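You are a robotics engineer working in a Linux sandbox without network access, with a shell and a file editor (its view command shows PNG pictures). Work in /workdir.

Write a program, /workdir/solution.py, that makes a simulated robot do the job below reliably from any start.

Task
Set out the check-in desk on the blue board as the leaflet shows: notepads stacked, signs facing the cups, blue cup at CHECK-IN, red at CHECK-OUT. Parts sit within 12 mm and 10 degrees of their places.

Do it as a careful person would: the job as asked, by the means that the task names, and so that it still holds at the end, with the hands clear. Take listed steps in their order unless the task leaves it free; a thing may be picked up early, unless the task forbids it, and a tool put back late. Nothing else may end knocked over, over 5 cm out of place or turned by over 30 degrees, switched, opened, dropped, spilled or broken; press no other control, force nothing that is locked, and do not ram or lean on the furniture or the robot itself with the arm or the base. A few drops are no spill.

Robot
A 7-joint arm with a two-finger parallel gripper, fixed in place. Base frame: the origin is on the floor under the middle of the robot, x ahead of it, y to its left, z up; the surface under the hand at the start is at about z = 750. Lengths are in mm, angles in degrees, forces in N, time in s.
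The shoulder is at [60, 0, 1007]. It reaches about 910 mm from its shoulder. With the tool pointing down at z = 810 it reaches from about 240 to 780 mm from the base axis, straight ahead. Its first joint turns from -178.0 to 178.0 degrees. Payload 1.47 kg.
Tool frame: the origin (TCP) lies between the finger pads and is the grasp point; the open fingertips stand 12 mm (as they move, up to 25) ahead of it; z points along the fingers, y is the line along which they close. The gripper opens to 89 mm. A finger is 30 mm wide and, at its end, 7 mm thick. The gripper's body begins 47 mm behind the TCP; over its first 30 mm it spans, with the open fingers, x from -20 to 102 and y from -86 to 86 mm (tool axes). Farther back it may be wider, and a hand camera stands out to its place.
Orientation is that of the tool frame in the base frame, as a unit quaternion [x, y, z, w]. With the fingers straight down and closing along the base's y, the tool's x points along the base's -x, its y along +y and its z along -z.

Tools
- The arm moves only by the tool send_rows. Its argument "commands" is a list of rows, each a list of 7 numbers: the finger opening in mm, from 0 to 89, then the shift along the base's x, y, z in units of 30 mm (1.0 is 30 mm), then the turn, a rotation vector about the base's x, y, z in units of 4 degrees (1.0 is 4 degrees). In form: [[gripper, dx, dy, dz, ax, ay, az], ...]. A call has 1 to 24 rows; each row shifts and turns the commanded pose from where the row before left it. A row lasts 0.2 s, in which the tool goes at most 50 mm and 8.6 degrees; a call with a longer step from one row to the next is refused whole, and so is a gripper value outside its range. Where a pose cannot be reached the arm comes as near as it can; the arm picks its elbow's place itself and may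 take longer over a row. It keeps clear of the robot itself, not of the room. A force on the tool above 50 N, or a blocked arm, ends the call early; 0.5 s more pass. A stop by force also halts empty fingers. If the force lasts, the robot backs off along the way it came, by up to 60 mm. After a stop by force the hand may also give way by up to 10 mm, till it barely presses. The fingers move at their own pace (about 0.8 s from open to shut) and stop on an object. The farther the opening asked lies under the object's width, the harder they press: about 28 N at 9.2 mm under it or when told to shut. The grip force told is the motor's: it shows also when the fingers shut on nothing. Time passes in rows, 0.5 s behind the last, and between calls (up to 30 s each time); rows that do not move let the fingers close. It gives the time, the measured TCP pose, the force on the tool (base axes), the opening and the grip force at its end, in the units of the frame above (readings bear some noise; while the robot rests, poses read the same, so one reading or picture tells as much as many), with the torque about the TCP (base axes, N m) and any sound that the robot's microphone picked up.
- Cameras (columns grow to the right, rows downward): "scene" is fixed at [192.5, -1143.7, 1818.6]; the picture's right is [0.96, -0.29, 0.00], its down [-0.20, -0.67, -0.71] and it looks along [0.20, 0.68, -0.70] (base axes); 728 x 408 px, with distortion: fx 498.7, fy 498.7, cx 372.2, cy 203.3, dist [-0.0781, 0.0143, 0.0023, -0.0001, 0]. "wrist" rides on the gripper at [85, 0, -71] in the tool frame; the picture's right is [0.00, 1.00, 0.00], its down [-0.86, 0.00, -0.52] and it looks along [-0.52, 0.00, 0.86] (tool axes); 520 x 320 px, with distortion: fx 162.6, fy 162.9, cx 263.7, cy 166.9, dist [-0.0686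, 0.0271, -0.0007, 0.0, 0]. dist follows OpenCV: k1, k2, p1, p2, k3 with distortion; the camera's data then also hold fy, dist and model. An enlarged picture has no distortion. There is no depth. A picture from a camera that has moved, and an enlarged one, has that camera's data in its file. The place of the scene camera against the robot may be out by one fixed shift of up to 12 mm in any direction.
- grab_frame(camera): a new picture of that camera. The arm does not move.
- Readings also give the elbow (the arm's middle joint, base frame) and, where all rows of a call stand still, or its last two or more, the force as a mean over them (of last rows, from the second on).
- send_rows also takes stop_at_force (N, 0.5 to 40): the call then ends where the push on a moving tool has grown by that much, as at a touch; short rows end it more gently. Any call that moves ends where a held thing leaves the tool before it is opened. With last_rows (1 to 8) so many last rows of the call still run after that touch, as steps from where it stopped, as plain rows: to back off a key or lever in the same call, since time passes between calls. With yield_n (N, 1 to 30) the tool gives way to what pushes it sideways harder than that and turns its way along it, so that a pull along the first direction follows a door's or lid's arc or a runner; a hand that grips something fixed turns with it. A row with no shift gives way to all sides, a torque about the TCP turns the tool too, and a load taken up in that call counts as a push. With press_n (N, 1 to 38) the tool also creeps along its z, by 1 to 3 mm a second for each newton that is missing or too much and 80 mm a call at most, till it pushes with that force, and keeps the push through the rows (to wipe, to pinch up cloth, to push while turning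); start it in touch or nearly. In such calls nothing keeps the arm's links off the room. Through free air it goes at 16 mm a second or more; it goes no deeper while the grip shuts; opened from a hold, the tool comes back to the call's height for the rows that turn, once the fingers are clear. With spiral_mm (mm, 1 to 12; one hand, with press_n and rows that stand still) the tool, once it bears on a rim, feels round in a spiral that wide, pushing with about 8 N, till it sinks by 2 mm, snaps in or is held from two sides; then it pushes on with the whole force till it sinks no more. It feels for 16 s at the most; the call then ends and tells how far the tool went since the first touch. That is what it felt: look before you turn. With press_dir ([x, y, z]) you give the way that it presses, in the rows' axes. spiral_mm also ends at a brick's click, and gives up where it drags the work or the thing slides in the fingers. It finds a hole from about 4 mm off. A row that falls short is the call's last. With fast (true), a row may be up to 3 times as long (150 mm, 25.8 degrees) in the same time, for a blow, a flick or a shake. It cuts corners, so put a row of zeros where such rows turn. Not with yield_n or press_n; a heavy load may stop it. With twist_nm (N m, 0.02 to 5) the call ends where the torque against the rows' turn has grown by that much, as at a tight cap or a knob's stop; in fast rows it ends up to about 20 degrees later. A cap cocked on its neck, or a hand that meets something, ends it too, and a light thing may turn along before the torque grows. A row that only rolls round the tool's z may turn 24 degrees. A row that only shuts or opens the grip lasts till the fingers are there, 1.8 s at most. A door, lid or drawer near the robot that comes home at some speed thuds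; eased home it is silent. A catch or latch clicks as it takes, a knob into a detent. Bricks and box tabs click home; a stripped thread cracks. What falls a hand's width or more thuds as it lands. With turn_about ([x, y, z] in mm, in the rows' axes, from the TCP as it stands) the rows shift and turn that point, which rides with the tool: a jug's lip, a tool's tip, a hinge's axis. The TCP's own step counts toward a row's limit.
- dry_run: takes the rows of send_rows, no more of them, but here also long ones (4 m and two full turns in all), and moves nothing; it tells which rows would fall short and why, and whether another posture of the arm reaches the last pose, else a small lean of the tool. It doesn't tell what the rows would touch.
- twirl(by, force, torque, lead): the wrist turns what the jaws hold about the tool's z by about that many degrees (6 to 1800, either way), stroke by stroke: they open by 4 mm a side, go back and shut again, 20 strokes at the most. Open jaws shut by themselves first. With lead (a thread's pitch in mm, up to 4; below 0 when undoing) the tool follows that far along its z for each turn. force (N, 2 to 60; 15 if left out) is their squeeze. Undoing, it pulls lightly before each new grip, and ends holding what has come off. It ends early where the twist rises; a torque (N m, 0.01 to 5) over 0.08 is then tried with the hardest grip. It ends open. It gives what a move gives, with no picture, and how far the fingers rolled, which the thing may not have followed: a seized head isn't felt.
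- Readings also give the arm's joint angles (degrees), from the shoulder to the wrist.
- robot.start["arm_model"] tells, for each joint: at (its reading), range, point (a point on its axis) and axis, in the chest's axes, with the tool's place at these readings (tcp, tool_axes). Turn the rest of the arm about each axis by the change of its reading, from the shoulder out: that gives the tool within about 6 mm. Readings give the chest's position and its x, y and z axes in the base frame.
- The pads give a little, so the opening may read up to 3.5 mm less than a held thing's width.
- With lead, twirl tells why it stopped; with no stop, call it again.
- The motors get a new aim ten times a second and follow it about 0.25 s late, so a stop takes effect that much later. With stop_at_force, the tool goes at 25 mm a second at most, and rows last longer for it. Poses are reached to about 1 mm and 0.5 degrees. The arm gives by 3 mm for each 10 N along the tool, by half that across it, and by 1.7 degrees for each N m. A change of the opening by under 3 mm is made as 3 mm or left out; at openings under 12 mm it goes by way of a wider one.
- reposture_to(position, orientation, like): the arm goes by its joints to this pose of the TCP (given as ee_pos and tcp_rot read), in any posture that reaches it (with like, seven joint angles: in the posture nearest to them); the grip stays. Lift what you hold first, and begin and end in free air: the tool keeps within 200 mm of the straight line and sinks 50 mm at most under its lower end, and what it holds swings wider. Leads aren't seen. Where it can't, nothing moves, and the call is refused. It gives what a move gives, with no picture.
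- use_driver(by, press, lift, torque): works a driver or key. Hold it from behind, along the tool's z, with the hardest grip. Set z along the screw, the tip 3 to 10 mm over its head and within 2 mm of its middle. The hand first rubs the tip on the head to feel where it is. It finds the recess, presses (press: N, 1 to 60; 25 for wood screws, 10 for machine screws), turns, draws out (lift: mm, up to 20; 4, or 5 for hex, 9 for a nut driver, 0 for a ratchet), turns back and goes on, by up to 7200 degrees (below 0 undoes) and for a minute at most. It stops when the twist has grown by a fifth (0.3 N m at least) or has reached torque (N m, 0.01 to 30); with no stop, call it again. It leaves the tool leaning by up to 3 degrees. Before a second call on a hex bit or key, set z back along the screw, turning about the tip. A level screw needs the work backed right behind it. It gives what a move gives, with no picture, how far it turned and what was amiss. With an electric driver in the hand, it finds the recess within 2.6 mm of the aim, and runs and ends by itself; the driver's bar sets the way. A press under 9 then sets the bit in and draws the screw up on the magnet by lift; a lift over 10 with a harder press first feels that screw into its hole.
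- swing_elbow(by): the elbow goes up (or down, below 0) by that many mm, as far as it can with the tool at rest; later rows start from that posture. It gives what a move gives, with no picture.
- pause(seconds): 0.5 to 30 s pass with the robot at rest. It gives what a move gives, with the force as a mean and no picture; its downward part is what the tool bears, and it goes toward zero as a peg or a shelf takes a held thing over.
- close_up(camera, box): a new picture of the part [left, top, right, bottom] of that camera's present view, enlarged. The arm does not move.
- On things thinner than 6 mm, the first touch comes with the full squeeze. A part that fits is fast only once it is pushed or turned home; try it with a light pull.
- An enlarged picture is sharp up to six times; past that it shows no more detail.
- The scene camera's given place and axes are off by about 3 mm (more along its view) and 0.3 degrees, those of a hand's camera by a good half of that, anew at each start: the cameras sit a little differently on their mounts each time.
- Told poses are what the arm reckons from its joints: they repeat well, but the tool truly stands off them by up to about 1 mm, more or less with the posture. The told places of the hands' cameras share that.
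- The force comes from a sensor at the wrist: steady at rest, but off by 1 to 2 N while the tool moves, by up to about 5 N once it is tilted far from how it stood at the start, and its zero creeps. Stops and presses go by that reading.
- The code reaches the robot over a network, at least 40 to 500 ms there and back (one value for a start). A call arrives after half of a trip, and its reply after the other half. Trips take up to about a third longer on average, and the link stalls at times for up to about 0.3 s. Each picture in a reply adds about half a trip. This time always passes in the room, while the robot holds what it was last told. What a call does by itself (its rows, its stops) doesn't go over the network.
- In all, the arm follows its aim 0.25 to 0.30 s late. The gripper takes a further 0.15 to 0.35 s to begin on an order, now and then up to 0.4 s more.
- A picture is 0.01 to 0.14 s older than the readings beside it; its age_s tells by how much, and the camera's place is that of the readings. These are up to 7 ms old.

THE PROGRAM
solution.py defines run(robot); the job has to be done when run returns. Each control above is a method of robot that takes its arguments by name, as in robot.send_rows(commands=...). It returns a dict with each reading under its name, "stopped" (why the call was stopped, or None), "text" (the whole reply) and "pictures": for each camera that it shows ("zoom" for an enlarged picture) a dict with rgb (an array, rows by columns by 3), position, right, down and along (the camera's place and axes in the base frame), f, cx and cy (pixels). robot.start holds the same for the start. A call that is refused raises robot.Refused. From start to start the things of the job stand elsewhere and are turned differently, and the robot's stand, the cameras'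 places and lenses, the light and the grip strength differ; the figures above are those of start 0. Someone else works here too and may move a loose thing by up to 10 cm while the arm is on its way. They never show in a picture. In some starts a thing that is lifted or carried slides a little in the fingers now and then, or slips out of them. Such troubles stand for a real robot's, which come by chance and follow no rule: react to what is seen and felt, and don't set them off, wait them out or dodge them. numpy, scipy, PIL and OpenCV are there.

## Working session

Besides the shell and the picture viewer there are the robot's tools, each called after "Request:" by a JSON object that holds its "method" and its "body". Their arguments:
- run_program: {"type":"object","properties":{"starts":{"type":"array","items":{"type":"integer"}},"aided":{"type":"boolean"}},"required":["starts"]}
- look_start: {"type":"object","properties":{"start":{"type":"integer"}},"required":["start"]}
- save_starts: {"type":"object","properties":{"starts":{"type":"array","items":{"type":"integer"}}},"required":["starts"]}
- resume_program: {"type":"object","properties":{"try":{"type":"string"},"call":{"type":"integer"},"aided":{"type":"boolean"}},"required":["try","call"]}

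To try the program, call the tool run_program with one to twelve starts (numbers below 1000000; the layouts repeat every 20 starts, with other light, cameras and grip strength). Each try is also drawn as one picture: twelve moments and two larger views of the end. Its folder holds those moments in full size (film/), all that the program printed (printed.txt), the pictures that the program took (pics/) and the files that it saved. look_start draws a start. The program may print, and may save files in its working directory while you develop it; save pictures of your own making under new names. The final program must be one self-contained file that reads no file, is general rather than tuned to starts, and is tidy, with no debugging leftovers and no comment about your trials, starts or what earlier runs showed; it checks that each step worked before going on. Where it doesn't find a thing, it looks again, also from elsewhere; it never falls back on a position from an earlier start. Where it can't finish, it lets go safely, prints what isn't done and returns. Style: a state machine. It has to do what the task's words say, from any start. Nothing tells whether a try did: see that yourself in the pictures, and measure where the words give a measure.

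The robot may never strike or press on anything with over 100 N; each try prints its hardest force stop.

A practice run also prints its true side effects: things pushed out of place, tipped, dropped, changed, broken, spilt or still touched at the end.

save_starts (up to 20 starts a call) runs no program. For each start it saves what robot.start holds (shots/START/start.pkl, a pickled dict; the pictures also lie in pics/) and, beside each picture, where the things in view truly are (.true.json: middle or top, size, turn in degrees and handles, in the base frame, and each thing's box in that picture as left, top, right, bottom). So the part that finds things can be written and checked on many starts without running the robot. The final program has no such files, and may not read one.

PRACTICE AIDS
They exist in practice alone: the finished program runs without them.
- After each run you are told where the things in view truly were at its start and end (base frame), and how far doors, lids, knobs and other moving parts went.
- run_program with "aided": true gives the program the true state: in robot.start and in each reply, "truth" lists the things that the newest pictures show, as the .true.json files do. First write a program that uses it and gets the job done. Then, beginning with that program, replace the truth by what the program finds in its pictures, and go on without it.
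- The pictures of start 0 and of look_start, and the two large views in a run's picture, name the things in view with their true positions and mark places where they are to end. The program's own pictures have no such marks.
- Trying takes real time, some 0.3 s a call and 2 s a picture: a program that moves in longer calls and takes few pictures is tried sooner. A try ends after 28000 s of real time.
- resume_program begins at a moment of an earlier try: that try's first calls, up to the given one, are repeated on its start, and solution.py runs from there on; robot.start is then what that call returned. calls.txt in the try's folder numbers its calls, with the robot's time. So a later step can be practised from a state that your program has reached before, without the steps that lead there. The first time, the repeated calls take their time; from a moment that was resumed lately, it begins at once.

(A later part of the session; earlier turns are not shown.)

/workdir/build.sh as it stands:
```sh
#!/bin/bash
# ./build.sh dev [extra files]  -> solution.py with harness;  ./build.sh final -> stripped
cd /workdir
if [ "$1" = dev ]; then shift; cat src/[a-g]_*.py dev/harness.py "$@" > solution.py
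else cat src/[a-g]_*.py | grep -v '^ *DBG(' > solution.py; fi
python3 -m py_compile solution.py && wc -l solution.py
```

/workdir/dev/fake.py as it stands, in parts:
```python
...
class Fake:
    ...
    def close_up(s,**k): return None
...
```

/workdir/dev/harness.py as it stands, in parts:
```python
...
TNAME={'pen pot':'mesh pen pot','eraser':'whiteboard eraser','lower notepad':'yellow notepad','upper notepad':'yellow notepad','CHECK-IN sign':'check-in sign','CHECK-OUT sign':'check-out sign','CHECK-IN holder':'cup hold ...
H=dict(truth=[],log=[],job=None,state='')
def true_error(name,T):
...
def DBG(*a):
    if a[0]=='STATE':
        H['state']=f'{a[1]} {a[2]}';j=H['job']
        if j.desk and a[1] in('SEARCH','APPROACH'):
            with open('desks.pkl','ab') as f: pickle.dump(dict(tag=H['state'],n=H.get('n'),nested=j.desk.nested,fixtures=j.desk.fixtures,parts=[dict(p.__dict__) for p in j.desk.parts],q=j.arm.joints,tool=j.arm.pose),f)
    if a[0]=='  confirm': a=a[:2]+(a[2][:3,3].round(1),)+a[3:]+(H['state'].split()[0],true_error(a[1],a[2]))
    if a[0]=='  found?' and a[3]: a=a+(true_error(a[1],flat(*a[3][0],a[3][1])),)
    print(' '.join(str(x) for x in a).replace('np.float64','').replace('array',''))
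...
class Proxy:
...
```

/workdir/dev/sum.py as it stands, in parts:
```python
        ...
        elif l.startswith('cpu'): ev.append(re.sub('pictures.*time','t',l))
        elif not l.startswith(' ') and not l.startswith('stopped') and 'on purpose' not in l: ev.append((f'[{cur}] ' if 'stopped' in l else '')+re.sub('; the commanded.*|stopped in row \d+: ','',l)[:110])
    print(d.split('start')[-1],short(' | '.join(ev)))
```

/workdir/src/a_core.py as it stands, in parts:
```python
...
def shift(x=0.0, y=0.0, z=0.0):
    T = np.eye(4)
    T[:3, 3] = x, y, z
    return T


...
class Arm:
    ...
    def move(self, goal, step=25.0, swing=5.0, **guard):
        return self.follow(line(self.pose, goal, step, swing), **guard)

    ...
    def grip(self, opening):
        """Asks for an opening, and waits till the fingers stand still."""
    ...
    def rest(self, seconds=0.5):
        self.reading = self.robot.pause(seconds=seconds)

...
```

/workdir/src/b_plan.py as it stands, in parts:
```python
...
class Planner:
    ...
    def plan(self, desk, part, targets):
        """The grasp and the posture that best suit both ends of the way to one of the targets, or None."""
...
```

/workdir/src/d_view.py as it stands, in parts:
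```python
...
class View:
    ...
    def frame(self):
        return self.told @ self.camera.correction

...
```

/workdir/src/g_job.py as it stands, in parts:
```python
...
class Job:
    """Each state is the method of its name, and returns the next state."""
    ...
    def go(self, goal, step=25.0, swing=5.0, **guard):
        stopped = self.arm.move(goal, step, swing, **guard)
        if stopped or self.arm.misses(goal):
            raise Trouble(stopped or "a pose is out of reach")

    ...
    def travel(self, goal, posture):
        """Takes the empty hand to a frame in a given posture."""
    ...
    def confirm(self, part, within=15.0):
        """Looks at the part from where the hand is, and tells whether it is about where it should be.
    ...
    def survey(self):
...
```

```bash
cd /workdir && for n in 117 119; do echo == $n; grep -n -E "cup" runs/020_start$n/printed.txt | grep -v -E "found\?|fallen" | cut -c1-160 | head -40; done
```

```text
== 117
227:DROPPED CHECK-IN holder [638.0, -118.6, 853.5] {"('cup', [668.0, -132.0, 782.0], 60, [743.0, 820.0])", "('cup', [727.0, -34.0, 765.0], 0, [750.0, 781.0])"}
296:DROPPED CHECK-OUT holder [361.1, -220.8, 860.6] {"('cup', [306.0, 53.0, 771.0], 0, [756.0, 787.0])", "('cup', [399.0, -207.0, 782.0], 15, [757.0, 808.0])"}
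434:STATE APPROACH blue cup 764.6
439:  confirm blue cup [709.6  81.  751.2] 0.66 0.9 1.63 [1.1 0. ] APPROACH ERR [1.6 1.  1.2 0. ]
440:STATE TAKE blue cup 776.2
443:  confirm blue cup [709.9  81.1 751.3] 0.73 0.9 1.08 [0.3 0. ] TAKE ERR [1.9 1.1 1.3 0. ]
446:STATE CARRY blue cup 786.8
448:DROPPED blue cup [648.5, 21.3, 903.1] {"('blu', [669.0, 42.0, 790.0], 0, [750.0, 830.0])", "('red', [670.0, 42.0, 798.0], 0, [758.0, 838.0])"}
451:STATE RECOVER blue cup 797.5
453:STATE CHOOSE blue cup 801.5
454:STATE SEARCH blue cup 801.5
474:STATE CHOOSE blue cup 825.2
475:STATE APPROACH blue cup 825.2
480:  confirm blue cup [670.9  42.9 751.1] 0.68 0.79 1.56 [0.8 0. ] APPROACH ERR [1.9 0.9 1.1 0. ]
481:STATE TAKE blue cup 832.9
484:  confirm blue cup [670.8  43.  751. ] 0.74 0.81 1.05 [0.2 0. ] TAKE ERR [1.8 1.  1.  0. ]
487:take: the fingers did not get the blue cup
488:STATE RECOVER blue cup 847.0
492:STATE CHOOSE blue cup 853.4
493:STATE SEARCH blue cup 853.4
510:STATE CHOOSE blue cup 876.7
511:STATE APPROACH blue cup 876.7
516:  confirm blue cup [671.2  43.5 751.2] 0.71 0.8 1.55 [0.7 0. ] APPROACH ERR [1.2 1.5 1.2 0. ]
517:STATE TAKE blue cup 883.6
520:  confirm blue cup [671.3  43.6 750.8] 0.72 0.7 1.05 [0.4 0. ] TAKE ERR [1.3 1.6 0.8 0. ]
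523:STATE CARRY blue cup 897.0
526:STATE RECOVER blue cup 897.8
532:STATE CHOOSE blue cup 909.5
533:STATE SEARCH blue cup 909.5
551:STATE CHOOSE blue cup 934.5
552:STATE APPROACH blue cup 934.5
557:  confirm blue cup [671.9  43.3 751. ] 0.61 0.8 1.77 [0.7 0. ] APPROACH ERR [0.9 0.3 1.  0. ]
558:STATE TAKE blue cup 941.4
561:  confirm blue cup [672.   43.2 751.2] 0.66 0.84 1.22 [0.2 0. ] TAKE ERR [1.  0.2 1.2 0. ]
564:STATE CARRY blue cup 956.0
567:STATE SET_DOWN blue cup 966.4
572:STATE VERIFY blue cup 976.2
573:  confirm blue cup [306.2  53.7 760.8] 0.71 0.74 1.25 [1.3 0. ] VERIFY ERR [ 1.2 -0.3  0.8  0. ]
574:STATE CHOOSE blue cup 976.2
575:STATE APPROACH red cup 976.2
== 119
275:DROPPED CHECK-IN holder [370.5, 95.4, 860.9] {"('cup', [400.0, 76.0, 782.0], 14, [757.0, 807.0])"}
426:DROPPED CHECK-OUT holder [422.2, -158.9, 861.1] {"('cup', [447.0, -156.0, 772.0], 1, [756.0, 788.0])"}
477:STATE APPROACH blue cup 923.8
483:  confirm blue cup [733.2 218.5 751.3] 0.63 0.95 1.47 [0.6 0. ] APPROACH ERR [ 1.2 -0.5  1.3  0. ]
484:STATE TAKE blue cup 939.5
487:  confirm blue cup [733.1 217.4 751.4] 0.61 0.94 0.98 [1.1 0. ] TAKE ERR [ 1.1 -1.6  1.4  0. ]
490:take: the fingers did not get the blue cup
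491:STATE RECOVER blue cup 952.1
495:STATE CHOOSE blue cup 959.1
496:STATE SEARCH blue cup 959.1
512:STATE CHOOSE blue cup 986.4
513:STATE APPROACH blue cup 986.4
518:  confirm blue cup [734.9 217.5 751.3] 0.67 0.96 1.46 [0.9 0. ] APPROACH ERR [ 0.9 -0.5  1.3  0. ]
519:STATE TAKE blue cup 996.7
522:  confirm blue cup [734.7 217.9 751. ] 0.66 0.94 1.01 [0.5 0. ] TAKE ERR [ 0.7 -0.1  1.   0. ]
525:STATE CARRY blue cup 1013.3
528:STATE RECOVER blue cup 1015.0
534:STATE CHOOSE blue cup 1026.1
535:STATE SEARCH blue cup 1026.1
550:STATE CHOOSE blue cup 1050.8
551:STATE APPROACH blue cup 1050.8
557:  confirm blue cup [735.6 217.3 751.7] 0.69 0.96 1.63 [1.2 0. ] APPROACH ERR [ 0.6 -0.7  1.7  0. ]
558:STATE TAKE blue cup 1060.7
561:  confirm blue cup [735.5 217.4 751.5] 0.62 0.94 0.82 [0.3 0.1] TAKE ERR [ 0.5 -0.6  1.5  0. ]
564:STATE CARRY blue cup 1073.4
567:STATE SET_DOWN blue cup 1085.8
572:STATE VERIFY blue cup 1096.7
573:  confirm blue cup [306.2 150.8 760.4] 0.76 0.74 1.34 [1.5 0. ] VERIFY ERR [ 1.2 -0.2  0.4  0. ]
574:STATE CHOOSE blue cup 1096.7
575:STATE APPROACH red cup 1096.7
582:  confirm red cup [306.2 151.1 769. ] 0.78 0.74 1.35 [0.5 0. ] APPROACH ERR [1.2 0.1 1.  0. ]
583:STATE TAKE red cup 1107.8
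586:  confirm red cup [306.2 151.  769. ] 0.73 0.72 1.1 [0.1 0. ] TAKE ERR [1.2 0.  1.  0. ]
589:STATE CARRY red cup 1119.0
592:STATE SET_DOWN red cup 1128.2
597:STATE VERIFY red cup 1138.9
598:  confirm red cup [ 304.7 -149.6  760.3] 0.71 0.68 1.56 [1. 0.] VERIFY ERR [0.7 0.4 0.3 0. ]
599:STATE CHOOSE red cup 1138.9
```

```bash
cd /workdir && cat > dev/t34.py <<'E'
import glob,re
for d in sorted(glob.glob('/workdir/runs/01[3589]_*')+glob.glob('/workdir/runs/02*')):
    try: t=open(d+'/printed.txt').read().splitlines()
    except: continue
    cur='';out=[]
    for i,l in enumerate(t):
        if l.startswith('STATE'): cur=l
        if l.startswith('  grip') and cur.startswith('STATE TAKE') and 'cup' in cur:
            w=l.split();F=re.findall(r'F \[([^\]]*)\]',t[i+2]) if t[i+1].startswith('STATE CARRY') else []
            out.append(f"{cur.split()[2][0]}{w[1]}>{w[3]} F{w[4]}"+(' z'+F[0].split()[2] if F else ' !!'))
    print(d.split('/')[-1],' | '.join(out))
E
python3 dev/t34.py; sed -n 484,492p runs/020_start117/printed.txt | cut -c1-220;  sed -n 520,532p runs/020_start117/printed.txt | cut -c1-220; sed -n 575,600p runs/020_start117/printed.txt | cut -c1-220
```

```text
013_start50 b62>62.9 F2.4 z-0.3 | r62>62.4 F1.5 z-0.5
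013_start51 b62>62.7 F4.2 z0.2 | r62>62.0 F1.1 z0.2
013_start52 b62>62.7 F4.1 z0.1 | r62>62.5 F1.5 z0.
013_start53 b62>62.5 F2.9 z-0.4 | r62>60.7 F1.2 z0.
013_start54 b62>62.3 F2.7 z-0.2 | r62>62.3 F1.6 z-0.2
013_start55 b62>63.4 F3.7 z-0.4 | r62>62.7 F1.7 z-0.1 | r62>62.4 F1.4 z-0.4
013_start56 b62>62.8 F2.7 z0.4 | r62>61.6 F1.3 z0.4
013_start57 b62>62.7 F2.6 z-0.6
013_start58 b62>63.6 F3.0 z-0.8
013_start59 b62>62.9 F2.6 z0.1 | r62>62.3 F0.8 z0.1
013_start60 b62>63.2 F2.3 z-0.6
013_start61 b62>62.4 F1.9 z0.5 | r62>62.0 F1.4 z0.3
015_start70 b62>71.9 F0.6 !! | b62>62.9 F3.4 z0.1 | r62>62.3 F0.9 z0.4
015_start71 b62>71.5 F0.1 !! | b62>62.4 F2.3 z-0.1 | r62>62.4 F0.9 z-0.5
015_start72 b62>63.6 F2.5 z-0.4 | r62>62.6 F1.2 z0. | r62>62.6 F1.6 z0.2
015_start73 b62>62.7 F3.0 z-0.9 | r62>62.1 F0.8 z-0.8
015_start74 b62>63.3 F2.0 z-0.1 | r62>62.4 F1.8 z-0.3
015_start75 b62>63.2 F3.7 z0. | r62>62.4 F1.8 z-0.4
015_start76 b62>62.8 F2.8 z0.2 | r62>62.0 F1.2 z0.5
015_start77 b62>63.2 F0.1 !! | b62>62.0 F7.1 !! | b62>62.4 F3.3 z-0.8 | r62>62.4 F1.7 z-1.
018_start78 b62>63.4 F1.9 z0.2 | r62>62.4 F1.5 z0.1
018_start79 b62>62.1 F1.9 z-0.8 | r62>62.1 F2.3 z-0.8
018_start80 b62>62.4 F2.3 z-0.4 | r62>62.4 F1.6 z-0.1
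018_start81 b62>62.0 F3.1 z-0.6 | r62>61.1 F1.7 z-0.4
018_start82 b62>62.8 F6.8 z-0.5 | r62>61.9 F1.0 z0.1
018_start83 b62>62.8 F2.5 z-0.3 | r62>62.4 F1.5 z0.
018_start84 b62>62.7 F2.0 z0.3 | r62>62.7 F0.8 z0.4
018_start85 b62>62.8 F2.6 z0. | r62>61.9 F1.6 z-0.3
018_start86 b62>63.2 F2.3 z-0.1 | r62>62.5 F1.1 z-0.2
018_start87 b62>62.8 F2.0 z-0.3 | r62>62.4 F0.8 z-0.1
018_start91 b62>62.0 F1.8 z-0.1 | r62>62.0 F1.5 z0.2
018_start92 b62>62.9 F3.0 z0. | r62>62.1 F1.6 z-0.4
019_start100 b62>62.4 F2.0 z0.2 | b62>62.7 F3.7 z-0.2 | r62>61.9 F1.7 z-0.3
019_start101 b62>62.3 F1.7 z0.1 | b62>64.1 F4.2 z0. | r62>62.6 F1.3 z0.4
019_start102 b62>62.8 F2.3 z1.4 | r62>62.8 F1.2 z0.5
019_start103 b62>62.4 F2.5 z0. | r62>61.2 F1.5 z-0.2
019_start104 b62>62.7 F2.4 z-0.2 | b56>63.9 F23.7 z-0.4 | r62>62.4 F1.1 z-0.3
019_start105 b62>62.5 F2.8 z-0.3 | b56>65.2 F27.9 z-0.5 | r62>62.5 F1.5 z-0.5
019_start106 r62>62.4 F1.3 z-0.1
019_start107 b62>62.0 F2.4 z0.1 | b62>62.0 F2.9 z0.2 | r62>62.0 F0.7 z0.1 | r62>62.8 F1.6 z0.2
019_start108 b62>62.7 F1.5 z-0.1 | r62>62.4 F1.3 z0.1 | r62>62.4 F2.1 z-0.1
019_start109 r62>62.4 F1.3 z-0.1
019_start110 r62>62.9 F1.4 z-0.6
019_start111 b62>62.5 F2.5 z0.1 | r62>61.9 F1.9 z-0.2 | r62>62.5 F2.2 z-0.2
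020_start112 b62>62.3 F2.8 z-0.2 | b62>62.1 F2.1 z-0.5 | r62>62.3 F1.3 z-0.5
020_start113 r62>62.3 F1.6 z-0.8
020_start114 b62>62.8 F2.2 z0.7 | b62>62.8 F2.8 z0.7 | r62>62.5 F1.7 z0.7
020_start115 b62>65.6 F9.6 z-0.5 | r62>62.4 F1.5 z-0.2
020_start116 b62>62.4 F2.1 z0.4 | r62>62.7 F0.8 z0.4 | r62>62.4 F1.5 z0.3
020_start117 b62>62.1 F2.4 z0.6 | b62>65.3 F0.2 !! | b62>62.7 F1.3 !! | b62>62.1 F2.3 z0.1 | r62>61.4 F1.4 z0.7 | r62>62.1 F1.4 z0.2
020_start118 b62>62.8 F2.5 z-0.8 | r62>62.4 F1.3 z-1.3
020_start119 b62>61.2 F0.0 !! | b62>62.1 F18.1 !! | b62>62.3 F1.5 z-0.1 | r62>62.3 F1.4 z0.2
  confirm blue cup [670.8  43.  751. ] 0.74 0.81 1.05 [0.2 0. ] TAKE ERR [1.8 1.  1.  0. ]
  at [670.7  42.8 833.9] err [-0.2 -0.5 -0.8] [-0.  -0.1  0.1] F [0.1 0.1 0.6] w 83.5 q [ 4 35  0 90  0 54  4]
  grip 62 -> 65.3 0.2 F [0.5 0.4 0.7] [-0.07, 0.12, 0.02] [670.7, 42.8, 833.7]
take: the fingers did not get the blue cup
STATE RECOVER blue cup 847.0
  grip 84 -> 84.5 0.1 F [0.4 0.3 0.6] [-0.05, 0.09, 0.02] [670.7, 42.7, 833.9]
  at [670.4  42.5 834.5] err [ 0.3  0.3 -0.6] [0.1 0.1 0. ] F [0.2 0.5 0.5] w 84.5 q [ 4 35  0 90  0 54  4]
  at [670.8  42.6 898.9] err [-0.7  0.1  0.4] [ 0.1 -0.1  0.1] F [0.2 0.7 0.3] w 84.5 q [ 4 31  0 86  0 63  4]
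STATE CHOOSE blue cup 853.4
  confirm blue cup [671.3  43.6 750.8] 0.72 0.7 1.05 [0.4 0. ] TAKE ERR [1.3 1.6 0.8 0. ]
  at [671.3  43.3 833.7] err [0.9 0.1 0.4] [0.  0.4 0. ] F [0.2 0.2 0.4] w 84.5 q [  3  36   1  89   0  55 -41]
  grip 62 -> 62.7 1.3 F [0.1 0.7 0.3] [-0.11, 0.05, 0.03] [671.3, 43.4, 833.7]
STATE CARRY blue cup 897.0
stopped: stopped in row 2: the held thing left the tool; the commanded pose is now the measured one [671.1, 43.5, 840.3] [0.2 0.3 0.2]
carry: stopped in row 2: the held thing left the tool; the commanded pose is now the measured one
STATE RECOVER blue cup 897.8
stopped: stopped in row 2: the held thing left the tool; the commanded pose is now the measured one [670.9, 43.4, 855.4] [0.2 0.4 1.2]
  at [671.3  43.3 889.7] err [0.  0.1 0.2] [0.  0.4 0. ] F [0.  0.4 0.6] w 61.1 q [  3  32   1  86   0  63 -41]
stopped: stopped in row 10: the held thing left the tool; the commanded pose is now the measured one [671.6, 43.5, 849.8] [-0.1  0.4  1.8]
  grip 84 -> 84.5 0.0 F [0.5 0.3 0.6] [-0.04, 0.1, 0.02] [671.7, 43.5, 850.1]
  at [671.2  43.1 898.7] err [0.3 0.1 0.2] [-0.1 -0.2  0. ] F [0.5 0.6 0.4] w 84.5 q [  3  31   2  86  -1  63 -40]
STATE CHOOSE blue cup 909.5
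STATE APPROACH red cup 976.2
  plan 24 120 (1.9, 0.0, 80, [0.0, -0.0, -1.0], [0.0, 0.0, 93.0], [11.0, -43.0, 1.0, 163.0, 1.0, 60.0, 4.0], [307.0, -248.0, 760.0])
  grip 80 -> 79.7 0.1 F [0.2 0.5 0.3] [-0.08, 0.07, 0.01] [306.2, 52.7, 907.6]
  repo [306.2  53.7 957. ] err [-0.4 -0.1 -0.2] [-0.2 -0.   0.2] want [ 12 -46   1 156   1  70   4] q [ 11 -46   1 156   0  70   4] None
  at [306.2  53.7 907. ] err [-0.  -0.2  0.7] [ 0.2  0.2 -0.4] F [0.1 0.3 0.2] w 79.7 q [ 11 -42   1 162   1  60   4]
  confirm red cup [306.3  53.9 769.3] 0.74 0.73 1.17 [0.2 0. ] APPROACH ERR [ 1.3 -0.1  1.3  0. ]
STATE TAKE red cup 982.8
  at [306.3  53.7 907.2] err [ 0.5  0.7 -0.6] [-0.3 -0.1  0.1] F [0.  0.5 0.5] w 79.7 q [ 11 -42   1 163   1  60   4]
  at [306.3  53.8 862.2] err [-0.3 -0.2  0.2] [ 0.4 -0.1  0.2] F [0.3 0.6 0.5] w 79.7 q [ 11 -37   1 168   1  50   3]
  confirm red cup [306.4  54.  769.2] 0.72 0.74 0.98 [0.2 0. ] TAKE ERR [1.4 0.  1.2 0. ]
  at [306.3  53.9 862.1] err [-0.4 -0.2  0.3] [-0.1 -0.3 -0.4] F [0.4 0.5 0.5] w 79.7 q [ 11 -38   1 168   1  49   4]
  grip 62 -> 61.4 1.4 F [0.  0.  0.9] [-0.01, 0.03, 0.02] [306.8, 54.0, 862.5]
STATE CARRY red cup 992.5
  at [306.8  54.  877.5] err [-0.7 -0.2 -0.9] [ 0.  -0.1  0. ] F [-0.1  0.6  0.7] w 61.4 q [ 11 -39   2 166   1  53   4]
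  at [ 307.4 -248.3  904.8] err [ 0.4 -0.6  0.9] [ 0.2 -0.2  0.3] F [0.  0.6 0.4] w 61.4 q [-21 -20 -24 146 -10  53  12]
carry: the red cup did not come along
STATE RECOVER red cup 1001.2
  at [ 307.9 -248.6  930.7] err [ 0.1 -0.2 -0.6] [0. 0. 0.] F [0.1 0.2 0.3] w 61.4 q [-21 -22 -23 144 -10  58  12]
  at [306.3  53.9 958.1] err [0.3 0.5 0.3] [0.1 0.1 0.1] F [0.4 0.1 0.4] w 61.4 q [ 11 -46   1 156   1  70   3]
stopped: stopped in row 21: the held thing left the tool; the commanded pose is now the measured one [306.9, 54.4, 860.7] [0.1 0.9 2.4]
  grip 80 -> 79.7 0.0 F [0.1 0.4 0.6] [-0.06, 0.06, 0.02] [306.7, 54.4, 860.7]
  at [306.3  53.8 907.1] err [-0.1 -0.3  0.7] [ 0.3 -0.   0.1] F [0.1 0.3 0.2] w 79.7 q [ 11 -43   1 163   1  60   3]
STATE CHOOSE red cup 1018.0
STATE SEARCH red cup 1018.0
  at [306.2  53.5 915.5] err [ 0.   0.  -0.6] [0. 0. 0.] F [0.2 0.5 0.5] w 79.7 q [ 11 -43   1 162   1  62   3]
  repo [288.3 100.2 926.9] err [0.1 0.1 0.7] [-0.  -0.2 -0.1] want [ 20 -40  12 157  -3  68  44] q [ 19 -40  13 157  -3  68  44] None
```

```bash
cd /workdir && cat > dev/x2.py <<'E'

def run(robot):
    job=H['job']=Job(Proxy(robot));job.survey();arm=job.arm;desk=job.desk
    quiet=lambda *a:None
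    for name,squeezes in (('blue cup',(62,62,62,59,59,59,56,56,56,52)),('red cup',(62,62,62,59,59,59,56,56,56))):
        part=job.part=desk.part(name)
        job.plan=job.planner.plan(desk,part,[part.frame]);g=job.plan.grasp
        arm.grip(g.opening);job.travel(part.frame@g.way_in[0],job.plan.posture);job.confirm(part)
        for sq in squeezes:
            job.go(part.frame@g.way_in[1],10)
            globals()['DBG'],keepd=quiet,DBG
            arm.grip(sq);r=[(arm.width,arm.reading['gripper_force'])]
            for _ in range(2): arm.rest();r.append((arm.width,arm.reading['gripper_force']))
            s=arm.move(shift(0,0,30)@arm.pose,5)
            for _ in range(2): arm.rest();r.append((arm.width,arm.reading['gripper_force']))
            t=[(x['name'][:3],x['foot_top_z'][0],x['tilt']) for x in job.robot.close_up(camera='wrist',box=[180,120,350,300])['truth'] if 'paper cup' in x['name']]
            s2=arm.move(part.frame@g.way_in[1],5,stop_at_force=3);arm.grip(g.opening)
            globals()['DBG']=keepd
            print('EXP',name,sq,r,t,s and s[:50],s2 and s2[:50])
            job.confirm(part)
        job.go(part.frame@g.way_in[0])
E
./build.sh dev dev/x2.py
```

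```text
1958 solution.py
```

Request:
{"method": "run_program", "body": {"starts": [119,117], "aided": true}}

```text
start 119: the program crashed; ended at 85 s after 50 calls; force stops 0; side effects: none; picture: runs/021_start119/film.png
truly, at the start (base frame, mm): mesh pen pot middle [527.0, -370.0, 800.0], turned -90.0 degrees; whiteboard eraser middle [527.0, 373.0, 769.0], turned 11.0 degrees; yellow notepad middle [331.0, 400.0, 792.0], turned -90.0 degrees; yellow notepad middle [362.0, -441.0, 792.0], turned -85.0 degrees; hand gel middle [741.0, -179.0, 802.0], turned -115.0 degrees; check-in sign middle [702.0, -337.0, 770.0], turned 175.0 degrees; check-out sign middle [736.0, 342.0, 770.0], turned 2.0 degrees; cup holder middle [728.0, 71.0, 765.0], turned -98.0 degrees; blue paper cup middle [732.0, 219.0, 790.0], turned -104.0 degrees; cup holder middle [707.0, -60.0, 765.0], turned -61.0 degrees; red paper cup middle [732.0, 219.0, 798.0], turned -104.0 degrees; desk board middle [445.0, 0.0, 773.0], turned -90.0 degrees; check-in sign face middle [704.0, -319.0, 793.0], turned to -0.9 degrees (shut -55.0, open 60.0); right notepad cover middle [362.0, -442.0, 795.0], turned to -0.0 degrees (shut 0.0, open 182.0); sign rest middle [702.0, -337.0, 760.0], turned -5.0 degrees; notepad rest middle [362.0, -441.0, 770.0], turned -85.0 degrees
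truly, at the end (base frame, mm): mesh pen pot middle [527.0, -370.0, 800.0], turned -90.0 degrees; whiteboard eraser middle [527.0, 373.0, 769.0], turned 11.0 degrees; yellow notepad middle [331.0, 400.0, 792.0], turned -90.0 degrees; yellow notepad middle [362.0, -441.0, 792.0], turned -85.0 degrees; hand gel middle [741.0, -179.0, 802.0], turned -115.0 degrees; check-in sign middle [702.0, -337.0, 770.0], turned 175.0 degrees; check-out sign middle [736.0, 342.0, 770.0], turned 2.0 degrees; cup holder middle [728.0, 71.0, 765.0], turned -98.0 degrees; blue paper cup middle [732.0, 219.0, 790.0], turned -104.0 degrees; cup holder middle [707.0, -60.0, 765.0], turned -61.0 degrees; red paper cup middle [732.0, 219.0, 798.0], turned -104.0 degrees; check-out sign face middle [737.0, 324.0, 793.0], turned to -0.9 degrees (shut -55.0, open 60.0); sign rest middle [736.0, 342.0, 760.0], turned -179.0 degrees; desk leaflet middle [910.0, 19.0, 883.0], turned -87.0 degrees; desk board middle [445.0, 0.0, 773.0], turned -90.0 degrees
truly, parts that move: check-in sign face turns from -55 (shut) to 60 (open) degrees: -0.9 at the start, -0.9 to -0.9 on the way, -0.9 at the end; right notepad cover turns from 0 (shut) to 182 (open) degrees: -0 at the start, -0 to -0 on the way, -0 at the end; left notepad cover turns from 0 (shut) to 182 (open) degrees: -0 at the start, -0 to -0 on the way, -0 at the end; check-out sign face turns from -55 (shut) to 60 (open) degrees: -0.9 at the start, -0.9 to -0.9 on the way, -0.9 at the end
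89.9]), (-0.5), (0.63), 0.96, (4.0), 0, False) ERR [-0.3  0.3 -0.1 -0.5]
  found? CHECK-IN sign 3 (([ 702.8, -336.6,  769.7]), (-95.0), (0.56), 0.9, (6.2), 0, False) ERR [ 0.8  0.4 -0.3  0. ]
  found? CHECK-OUT sign 3 (([736.9, 341.5, 769.9]), (92.4), (0.59), 0.91, (4.1), 0, False) ERR [ 0.9 -0.5 -0.1  0.4]
  found? CHECK-IN holder 3 (([728.9,  70.6, 750.3]), (-0.0), (0.63), 0.98, (6.8), 0, False) ERR [ 0.9 -0.4  0.3  0. ]
  found? CHECK-OUT holder 3 (([707.8, -60.5, 750.3]), (-0.0), (0.61), 0.97, (8.9), 0, False) ERR [ 0.8 -0.5  0.3  0. ]
  found? blue cup 3 (([732.9, 218.6, 750.7]), (-0.0), (0.69), 0.92, (4.8), 0, True) ERR [ 0.9 -0.4  0.7  0. ]
  found? hand gel 3 (([ 741.2, -178.7,  750. ]), (0.0), (0.5), 0.82, (5.8), 0, True) ERR [0.2 0.3 0.  0. ]
  plan 51 231 (3.3, 3.0, 84, [0.39, 0.11, -0.91], [-1.0, -0.0, 83.0], [20.0, 34.0, -3.0, 89.0, 0.0, 32.0, 3.0], [733.0, 219.0, 751.0])
  grip 84 -> 84.1 0.1 F [-0.1  0.4 -0.4] [-0.02, -0.04, 0.0] [366.8, 256.6, 1059.6]
  repo [ 554.7  272.2 1034.8] err [ 0.4 -0.6 -0.5] [ 0.1 -0.2  0.2] want [ 28  -2   0 118   2  37   0] q [ 28  -2   0 118   2  36   0] None
  repo [731.7 218.2 898.3] err [-0.  -0.2  1.3] [ 0.1 -0.1  0.1] want [20 34 -3 89  0 32  3] q [20 34 -2 90  0 32  3] None
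  at [731.7 218.2 898.3] err [ 0.1 -0.2 -1. ] [ 0.1 -0.1  0.1] F [-0.1  0.2 -0.3] w 84.1 q [20 34 -2 90  0 32  3]
Traceback (most recent call last):
  File "solution.py", line 1945, in run
    arm.grip(g.opening);job.travel(part.frame@g.way_in[0],job.plan.posture);job.confirm(part)
                                                                            ~~~~~~~~~~~^^^^^^
  File "solution.py", line 1688, in confirm
    DBG("  confirm", part.name, sighting.frame, round(sighting.edges, 2), round(sighting.colours, 2), round(sighting.coverage, 2), np.round(part.offset(sighting.frame), 1))
    ~~~^^^^^^^^^^^^^^^^^^^^^^^^^^^^^^^^^^^^^^^^^^^^^^^^^^^^^^^^^^^^^^^^^^^^^^^^^^^^^^^^^^^^^^^^^^^^^^^^^^^^^^^^^^^^^^^^^^^^^^^^^^^^^^^^^^^^^^^^^^^^^^^^^^^^^^^^^^^^^^^^^^^^^
  File "solution.py", line 1915, in DBG
    if a[0]=='  confirm': a=a[:2]+(a[2][:3,3].round(1),)+a[3:]+(H['state'].split()[0],true_error(a[1],a[2]))
                                                                ~~~~~~~~~~~~~~~~~~^^^
IndexError: list index out of range

start 117: the program crashed; ended at 65 s after 45 calls; force stops 0; side effects: none; picture: runs/021_start117/film.png
truly, at the start (base frame, mm): mesh pen pot middle [513.0, -469.0, 800.0], turned -86.0 degrees; whiteboard eraser middle [511.0, 242.0, 769.0], turned 19.0 degrees; yellow notepad middle [325.0, 327.0, 792.0], turned -94.0 degrees; yellow notepad middle [331.0, -529.0, 792.0], turned -77.0 degrees; hand gel middle [737.0, -303.0, 802.0], turned -109.0 degrees; check-in sign middle [704.0, -453.0, 770.0], turned -169.0 degrees; check-out sign middle [718.0, 227.0, 770.0], turned 1.0 degrees; cup holder middle [727.0, -34.0, 765.0], turned -114.0 degrees; blue paper cup middle [708.0, 80.0, 790.0], turned -82.0 degrees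; cup holder middle [725.0, -155.0, 765.0], turned -111.0 degrees; red paper cup middle [708.0, 80.0, 798.0], turned -82.0 degrees; desk board middle [445.0, -100.0, 773.0], turned -90.0 degrees; left notepad cover middle [325.0, 326.0, 795.0], turned to -0.0 degrees (shut 0.0, open 182.0); check-out sign face middle [718.0, 209.0, 793.0], turned to -0.9 degrees (shut -55.0, open 60.0); sign rest middle [718.0, 227.0, 760.0], turned 180.0 degrees
truly, at the end (base frame, mm): mesh pen pot middle [513.0, -469.0, 800.0], turned -86.0 degrees; whiteboard eraser middle [511.0, 242.0, 769.0], turned 19.0 degrees; yellow notepad middle [325.0, 327.0, 792.0], turned -94.0 degrees; yellow notepad middle [331.0, -529.0, 792.0], turned -77.0 degrees; hand gel middle [737.0, -303.0, 802.0], turned -109.0 degrees; check-in sign middle [704.0, -453.0, 770.0], turned -169.0 degrees; check-out sign middle [718.0, 227.0, 770.0], turned 1.0 degrees; cup holder middle [727.0, -34.0, 765.0], turned -114.0 degrees; blue paper cup middle [708.0, 80.0, 790.0], turned -82.0 degrees; cup holder middle [725.0, -155.0, 765.0], turned -111.0 degrees; red paper cup middle [708.0, 80.0, 798.0], turned -82.0 degrees; check-out sign face middle [718.0, 209.0, 793.0], turned to -0.9 degrees (shut -55.0, open 60.0); sign rest middle [718.0, 227.0, 760.0], turned 180.0 degrees; desk leaflet middle [911.0, -112.0, 883.0], turned -93.0 degrees; desk board middle [445.0, -100.0, 773.0], turned -90.0 degrees
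truly, parts that move: left notepad cover turns from 0 (shut) to 182 (open) degrees: -0 at the start, -0 to -0 on the way, -0 at the end; check-out sign face turns from -55 (shut) to 60 (open) degrees: -0.9 at the start, -0.9 to -0.9 on the way, -0.9 at the end; right notepad cover turns from 0 (shut) to 182 (open) degrees: -0 at the start, -0 to -0 on the way, -0 at the end; check-in sign face turns from -55 (shut) to 60 (open) degrees: -0.9 at the start, -0.9 to -0.9 on the way, -0.9 at the end
.8, 329.5, 790.1]), (-4.1), (0.66), 0.97, (4.2), 0, False) ERR [-0.2  2.5  0.1 -0.1]
  found? CHECK-IN sign 3 (([ 705.3, -451.8,  768.8]), (-79.3), (0.65), 0.9, (4.5), 0, False) ERR [ 1.3  1.2 -1.2 -0.3]
  found? CHECK-OUT sign 3 (([718.2, 228.1, 770.2]), (91.0), (0.6), 0.9, (6.3), 0, False) ERR [0.2 1.1 0.2 0. ]
  found? CHECK-IN holder 3 (([727.7, -32.4, 750.1]), (-0.0), (0.59), 0.98, (8.1), 0, False) ERR [0.7 1.6 0.1 0. ]
  found? CHECK-OUT holder 3 (([ 725.4, -153.4,  749.8]), (0.0), (0.6), 0.95, (7.9), 0, False) ERR [ 0.4  1.6 -0.2  0. ]
  found? blue cup 3 (([709.2,  81.4, 750.4]), (-0.0), (0.61), 0.86, (5.5), 0, True) ERR [1.2 1.4 0.4 0. ]
  found? hand gel 3 (([ 737.5, -301.7,  749.9]), (-0.0), (0.5), 0.79, (6.2), 0, True) ERR [ 0.5  1.3 -0.1  0. ]
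  plan 66 318 (1.7, 1.5, 84, [0.21, -0.0, -0.98], [-1.0, 0.0, 83.0], [9.0, 31.0, -1.0, 90.0, -1.0, 47.0, 8.0], [709.0, 81.0, 750.0])
  grip 84 -> 83.8 0.1 F [-0.3 -0.1  0.2] [0.01, -0.04, -0.02] [366.5, 257.4, 1060.1]
  repo [ 551.7  215.3 1028. ] err [-0.7  0.7  0.8] [-0.  -0.1 -0.2] want [ 22  -4   1 118   1  45   3] q [ 25  -4  -2 118   1  45   3] None
  repo [708.5  81.3 898.2] err [-0.5 -0.8  0.4] [0.  0.2 0.2] want [ 9 31 -1 90 -1 47  8] q [ 8 30 -1 90 -1 48  8] None
  at [708.5  81.3 898.2] err [ 0.2  0.4 -0.2] [ 0.1 -0.  -0.3] F [-0.1  0.   0.1] w 83.8 q [ 9 31 -1 90 -1 47  9]
Traceback (most recent call last):
  File "solution.py", line 1945, in run
    arm.grip(g.opening);job.travel(part.frame@g.way_in[0],job.plan.posture);job.confirm(part)
                                                                            ~~~~~~~~~~~^^^^^^
  File "solution.py", line 1688, in confirm
    DBG("  confirm", part.name, sighting.frame, round(sighting.edges, 2), round(sighting.colours, 2), round(sighting.coverage, 2), np.round(part.offset(sighting.frame), 1))
    ~~~^^^^^^^^^^^^^^^^^^^^^^^^^^^^^^^^^^^^^^^^^^^^^^^^^^^^^^^^^^^^^^^^^^^^^^^^^^^^^^^^^^^^^^^^^^^^^^^^^^^^^^^^^^^^^^^^^^^^^^^^^^^^^^^^^^^^^^^^^^^^^^^^^^^^^^^^^^^^^^^^^^^^^
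  File "solution.py", line 1915, in DBG
    if a[0]=='  confirm': a=a[:2]+(a[2][:3,3].round(1),)+a[3:]+(H['state'].split()[0],true_error(a[1],a[2]))
                                                                ~~~~~~~~~~~~~~~~~~^^^
IndexError: list index out of range
```

```bash
cd /workdir && sed -i "s/job=None,state='')/job=None,state='X x')/" dev/harness.py && echo "    print(' '*2600)" >> dev/x2.py && ./build.sh dev dev/x2.py
```

```text
1959 solution.py
```

Request:
{"method": "run_program", "body": {"starts": [119,117], "aided": true}}

```text
start 119: the program crashed; ended at 296 s after 194 calls; force stops 0; side effects: none; picture: runs/022_start119/film.png
truly, at the start (base frame, mm): mesh pen pot middle [527.0, -370.0, 800.0], turned -90.0 degrees; whiteboard eraser middle [527.0, 373.0, 769.0], turned 11.0 degrees; yellow notepad middle [331.0, 400.0, 792.0], turned -90.0 degrees; yellow notepad middle [362.0, -441.0, 792.0], turned -85.0 degrees; hand gel middle [741.0, -179.0, 802.0], turned -115.0 degrees; check-in sign middle [702.0, -337.0, 770.0], turned 175.0 degrees; check-out sign middle [736.0, 342.0, 770.0], turned 2.0 degrees; cup holder middle [728.0, 71.0, 765.0], turned -98.0 degrees; blue paper cup middle [732.0, 219.0, 790.0], turned -104.0 degrees; cup holder middle [707.0, -60.0, 765.0], turned -61.0 degrees; red paper cup middle [732.0, 219.0, 798.0], turned -104.0 degrees; desk board middle [445.0, 0.0, 773.0], turned -90.0 degrees; check-in sign face middle [704.0, -319.0, 793.0], turned to -0.9 degrees (shut -55.0, open 60.0); right notepad cover middle [362.0, -442.0, 795.0], turned to -0.0 degrees (shut 0.0, open 182.0); sign rest middle [702.0, -337.0, 760.0], turned -5.0 degrees; notepad rest middle [362.0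, -441.0, 770.0], turned -85.0 degrees
truly, at the end (base frame, mm): mesh pen pot middle [527.0, -370.0, 800.0], turned -90.0 degrees; whiteboard eraser middle [527.0, 373.0, 769.0], turned 11.0 degrees; yellow notepad middle [331.0, 400.0, 792.0], turned -90.0 degrees; yellow notepad middle [362.0, -441.0, 792.0], turned -85.0 degrees; hand gel middle [741.0, -179.0, 802.0], turned -115.0 degrees; check-in sign middle [702.0, -337.0, 770.0], turned 175.0 degrees; check-out sign middle [736.0, 342.0, 770.0], turned 2.0 degrees; cup holder middle [728.0, 71.0, 765.0], turned -98.0 degrees; blue paper cup middle [739.0, 217.0, 790.0], turned -109.0 degrees; cup holder middle [707.0, -60.0, 765.0], turned -61.0 degrees; red paper cup middle [739.0, 217.0, 798.0], turned -109.0 degrees; check-out sign face middle [737.0, 324.0, 793.0], turned to -0.9 degrees (shut -55.0, open 60.0); sign rest middle [736.0, 342.0, 760.0], turned -179.0 degrees; desk leaflet middle [910.0, 19.0, 883.0], turned -87.0 degrees; desk board middle [445.0, 0.0, 773.0], turned -90.0 degrees
truly, parts that move: check-in sign face turns from -55 (shut) to 60 (open) degrees: -0.9 at the start, -0.9 to -0.9 on the way, -0.9 at the end; right notepad cover turns from 0 (shut) to 182 (open) degrees: -0 at the start, -0 to -0 on the way, -0 at the end; left notepad cover turns from 0 (shut) to 182 (open) degrees: -0 at the start, -0 to -0 on the way, -0 at the end; check-out sign face turns from -55 (shut) to 60 (open) degrees: -0.9 at the start, -0.9 to -0.9 on the way, -0.9 at the end
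one None
  confirm blue cup [736.1 217.9 751. ] 0.62 0.95 0.88 [1.4 0. ] X ERR [ 0.1 -1.1  1.   0. ]
  at [734.8 218.  833.6] err [ 0.3 -0.4 -0.8] [ 0.2 -0.2  0. ] F [-0.1  0.4 -0.2] w 84.1 q [20 41 -2 91 -1 24  4]
EXP blue cup 59 [(60.3, 4.1), (60.0, 3.8), (60.0, 4.1), (60.0, 3.5), (60.0, 3.2)] [('blu', 779.0, 0), ('red', 788.0, 0)] None None
  confirm blue cup [736.  217.2 751. ] 0.62 0.95 0.85 [0.7 0. ] X ERR [ 1.  -0.8  1.   0. ]
  at [734.6 217.4 833.6] err [ 0.2  0.4 -0. ] [-0.1  0.1  0.1] F [ 0.   0.1 -0.4] w 83.5 q [20 41 -2 90 -1 25  4]
EXP blue cup 56 [(58.0, 5.1), (58.0, 5.5), (58.0, 5.3), (58.0, 4.9), (58.0, 5.4)] [('blu', 778.0, 0), ('red', 786.0, 0)] None None
  confirm blue cup [736.4 217.8 751. ] 0.6 0.94 0.88 [0.7 0.1] X ERR [ 0.4 -1.2  1.   0. ]
  at [735.  218.  833.6] err [0.4 0.2 0. ] [-0.1 -0.1  0.3] F [-0.2  0.3 -0.2] w 83.5 q [20 41 -2 90 -1 25  4]
EXP blue cup 56 [(58.0, 5.6), (58.0, 6.3), (58.0, 5.6), (58.0, 5.3), (58.0, 4.7)] [('blu', 778.0, 0), ('red', 787.0, 0)] None None
  confirm blue cup [737.6 217.2 750.8] 0.61 0.95 0.87 [1.4 0. ] X ERR [ 0.6 -0.8  0.8  0. ]
  at [736.3 217.5 833.4] err [-0.4  0.2 -0.1] [-0.2  0.1 -0.1] F [-0.3  0.1 -0.6] w 83.5 q [20 41 -2 90 -1 25  5]
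EXP blue cup 56 [(58.0, 6.4), (57.7, 5.8), (58.0, 6.4), (57.7, 5.7), (57.7, 5.0)] [('blu', 778.0, 0), ('red', 787.0, 0)] None stopped in row 7: the force on the tool changed by
  confirm blue cup [737.8 216.7 750.8] 0.62 0.95 0.89 [0.5 0. ] X ERR [ 0.8 -1.3  0.8  0. ]
  at [736.4 217.  833.4] err [-0.4 -0.   0.2] [-0.2  0.1 -0.1] F [ 0.  0. -1.] w 84.4 q [20 41 -2 90 -1 25  5]
EXP blue cup 52 [(55.1, 10.9), (55.1, 10.5), (55.1, 10.3), (55.1, 8.9), (55.1, 8.7)] [('blu', 778.0, 0), ('red', 786.0, 0)] None stopped in row 7: the force on the tool changed by
  confirm blue cup [739.4 216.4 750.7] 0.61 0.94 0.89 [1.6 0. ] X ERR [ 0.4 -0.6  0.7  0. ]
  at [737.7 217.2 898.3] err [-0.3  0.2  0.3] [-0.1 -0.1 -0.1] F [ 0.6 -0.3 -0.6] w 84.1 q [20 35 -2 88 -2 33  4]
  plan 24 120 None
Traceback (most recent call last):
  File "solution.py", line 1944, in run
    job.plan=job.planner.plan(desk,part,[part.frame]);g=job.plan.grasp
                                                        ^^^^^^^^^^^^^^
AttributeError: 'NoneType' object has no attribute 'grasp'

start 117: the program ran to its end; ended at 412 s after 325 calls; force stops 0; side effects: none; picture: runs/022_start117/film.png
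truly, at the start (base frame, mm): mesh pen pot middle [513.0, -469.0, 800.0], turned -86.0 degrees; whiteboard eraser middle [511.0, 242.0, 769.0], turned 19.0 degrees; yellow notepad middle [325.0, 327.0, 792.0], turned -94.0 degrees; yellow notepad middle [331.0, -529.0, 792.0], turned -77.0 degrees; hand gel middle [737.0, -303.0, 802.0], turned -109.0 degrees; check-in sign middle [704.0, -453.0, 770.0], turned -169.0 degrees; check-out sign middle [718.0, 227.0, 770.0], turned 1.0 degrees; cup holder middle [727.0, -34.0, 765.0], turned -114.0 degrees; blue paper cup middle [708.0, 80.0, 790.0], turned -82.0 degrees; cup holder middle [725.0, -155.0, 765.0], turned -111.0 degrees; red paper cup middle [708.0, 80.0, 798.0], turned -82.0 degrees; desk board middle [445.0, -100.0, 773.0], turned -90.0 degrees; left notepad cover middle [325.0, 326.0, 795.0], turned to -0.0 degrees (shut 0.0, open 182.0); check-out sign face middle [718.0, 209.0, 793.0], turned to -0.9 degrees (shut -55.0, open 60.0); sign rest middle [718.0, 227.0, 760.0], turned 180.0 degrees
truly, at the end (base frame, mm): mesh pen pot middle [513.0, -469.0, 800.0], turned -86.0 degrees; whiteboard eraser middle [511.0, 242.0, 769.0], turned 19.0 degrees; yellow notepad middle [325.0, 327.0, 792.0], turned -94.0 degrees; yellow notepad middle [331.0, -529.0, 792.0], turned -77.0 degrees; hand gel middle [737.0, -303.0, 802.0], turned -109.0 degrees; check-in sign middle [704.0, -453.0, 770.0], turned -169.0 degrees; check-out sign middle [718.0, 227.0, 770.0], turned 1.0 degrees; cup holder middle [727.0, -34.0, 765.0], turned -114.0 degrees; blue paper cup middle [717.0, 82.0, 790.0], turned -78.0 degrees; cup holder middle [725.0, -155.0, 765.0], turned -111.0 degrees; red paper cup middle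 [717.0, 82.0, 798.0], turned -78.0 degrees; check-out sign face middle [718.0, 209.0, 793.0], turned to -0.9 degrees (shut -55.0, open 60.0); sign rest middle [718.0, 227.0, 760.0], turned 180.0 degrees; desk leaflet middle [911.0, -112.0, 883.0], turned -93.0 degrees; desk board middle [445.0, -100.0, 773.0], turned -90.0 degrees
truly, parts that move: left notepad cover turns from 0 (shut) to 182 (open) degrees: -0 at the start, -0 to -0 on the way, -0 at the end; check-out sign face turns from -55 (shut) to 60 (open) degrees: -0.9 at the start, -0.9 to -0.9 on the way, -0.9 at the end; right notepad cover turns from 0 (shut) to 182 (open) degrees: -0 at the start, -0 to -0 on the way, -0 at the end; check-in sign face turns from -55 (shut) to 60 (open) degrees: -0.9 at the start, -0.9 to -0.9 on the way, -0.9 at the end
```

```bash
cd /workdir && grep -h EXP runs/022_*/printed.txt | sed 's/stopped in row//g; s/the commanded.*//' | cut -c1-220
```

```text
EXP blue cup 62 [(62.4, 2.9), (62.1, 2.3), (62.1, 2.5), (62.1, 2.6), (62.1, 1.5)] [('blu', 780.0, 0), ('red', 788.0, 0)] None None
EXP blue cup 62 [(62.1, 2.2), (62.4, 3.0), (62.1, 2.6), (62.1, 2.0), (62.1, 1.5)] [('blu', 779.0, 0), ('red', 788.0, 0)] None None
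EXP blue cup 62 [(62.1, 2.4), (62.1, 2.5), (62.1, 2.2), (61.4, 2.3), (61.4, 1.8)] [('blu', 780.0, 0), ('red', 788.0, 0)] None  8: the held thing left the tool; th
EXP blue cup 59 [(59.5, 3.8), (59.5, 4.0), (59.5, 4.2), (58.9, 0.1), (58.9, 0.1)] [('blu', 750.0, 0), ('red', 758.0, 0)]  7: the held thing left the tool; th  3: the force on the tool changed by
EXP blue cup 59 [(57.3, 17.2), (61.4, 11.8), (62.1, 2.1), (60.5, 3.5), (60.5, 2.9)] [('blu', 779.0, 0), ('red', 788.0, 0)] None None
EXP blue cup 59 [(60.2, 0.6), (60.2, 3.6), (60.2, 3.1), (60.2, 3.0), (60.2, 3.5)] [('blu', 780.0, 0), ('red', 789.0, 0)] None None
EXP blue cup 56 [(57.6, 6.2), (57.6, 6.0), (57.6, 6.4), (57.3, 5.8), (57.3, 5.7)] [('blu', 779.0, 0), ('red', 787.0, 0)] None  8: the force on the tool changed by
EXP blue cup 56 [(57.9, 6.1), (57.6, 6.5), (57.6, 6.0), (57.6, 5.6), (57.6, 6.0)] [('blu', 778.0, 0), ('red', 787.0, 0)] None  7: the force on the tool changed by
EXP blue cup 56 [(57.6, 6.3), (57.6, 6.4), (57.6, 6.2), (57.6, 6.1), (57.6, 5.7)] [('blu', 778.0, 0), ('red', 787.0, 0)] None None
EXP blue cup 52 [(54.7, 10.3), (54.7, 10.7), (54.7, 10.4), (54.7, 10.2), (54.7, 9.7)] [('blu', 778.0, 0), ('red', 786.0, 0)] None  7: the force on the tool changed by
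EXP red cup 62 [(61.1, 1.7), (61.1, 1.7), (61.1, 1.2), (61.1, 1.8), (61.1, 1.0)] [('blu', 750.0, 0), ('red', 788.0, 0)] None  7: the held thing left the tool; th
EXP red cup 62 [(62.7, 1.3), (62.7, 1.6), (62.4, 1.3), (62.4, 1.2), (62.4, 1.4)] [('blu', 750.0, 0), ('red', 788.0, 0)] None  7: the held thing left the tool; th
EXP red cup 62 [(62.1, 1.3), (62.1, 1.1), (62.1, 1.2), (62.1, 1.2), (62.1, 1.2)] [('blu', 750.0, 0), ('red', 788.0, 0)] None None
EXP red cup 59 [(58.9, 2.3), (58.9, 2.3), (58.9, 1.9), (58.9, 1.8), (58.9, 2.1)] [('blu', 750.0, 0), ('red', 788.0, 0)] None None
EXP red cup 59 [(60.2, 1.4), (60.2, 1.2), (60.2, 1.5), (60.2, 1.5), (60.2, 1.7)] [('blu', 750.0, 0), ('red', 789.0, 0)] None None
EXP red cup 59 [(59.5, 1.1), (59.5, 1.5), (59.5, 1.7), (59.5, 1.4), (59.5, 1.6)] [('blu', 750.0, 0), ('red', 787.0, 0)] None None
EXP red cup 56 [(57.0, 2.8), (57.0, 3.2), (57.0, 3.0), (57.0, 2.7), (57.0, 2.5)] [('blu', 750.0, 0), ('red', 788.0, 0)] None None
EXP red cup 56 [(57.3, 3.1), (57.3, 3.3), (57.3, 2.8), (57.0, 2.1), (57.0, 2.5)] [('blu', 750.0, 0), ('red', 787.0, 0)] None None
EXP red cup 56 [(57.3, 2.9), (57.3, 2.9), (57.3, 2.8), (57.3, 2.9), (57.3, 2.4)] [('blu', 750.0, 0), ('red', 787.0, 0)] None None
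EXP blue cup 62 [(62.9, 2.6), (59.2, 13.9), (63.2, 5.4), (62.9, 1.7), (62.9, 2.1)] [('blu', 779.0, 0), ('red', 788.0, 0)] None None
EXP blue cup 62 [(62.3, 2.2), (62.3, 2.1), (62.3, 2.2), (62.1, 2.5), (62.3, 2.0)] [('blu', 779.0, 0), ('red', 788.0, 0)] None None
EXP blue cup 62 [(62.1, 2.0), (62.1, 1.8), (62.1, 1.8), (62.1, 2.0), (62.1, 1.6)] [('blu', 780.0, 0), ('red', 788.0, 0)] None None
EXP blue cup 59 [(60.3, 2.2), (60.3, 3.2), (60.3, 3.4), (60.3, 2.7), (60.3, 3.4)] [('blu', 780.0, 0), ('red', 788.0, 0)] None None
EXP blue cup 59 [(60.3, 4.1), (60.3, 4.0), (60.3, 4.4), (60.0, 3.3), (60.0, 3.3)] [('blu', 779.0, 0), ('red', 788.0, 0)] None None
EXP blue cup 59 [(60.3, 4.1), (60.0, 3.8), (60.0, 4.1), (60.0, 3.5), (60.0, 3.2)] [('blu', 779.0, 0), ('red', 788.0, 0)] None None
EXP blue cup 56 [(58.0, 5.1), (58.0, 5.5), (58.0, 5.3), (58.0, 4.9), (58.0, 5.4)] [('blu', 778.0, 0), ('red', 786.0, 0)] None None
EXP blue cup 56 [(58.0, 5.6), (58.0, 6.3), (58.0, 5.6), (58.0, 5.3), (58.0, 4.7)] [('blu', 778.0, 0), ('red', 787.0, 0)] None None
EXP blue cup 56 [(58.0, 6.4), (57.7, 5.8), (58.0, 6.4), (57.7, 5.7), (57.7, 5.0)] [('blu', 778.0, 0), ('red', 787.0, 0)] None  7: the force on the tool changed by
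EXP blue cup 52 [(55.1, 10.9), (55.1, 10.5), (55.1, 10.3), (55.1, 8.9), (55.1, 8.7)] [('blu', 778.0, 0), ('red', 786.0, 0)] None  7: the force on the tool changed by
```

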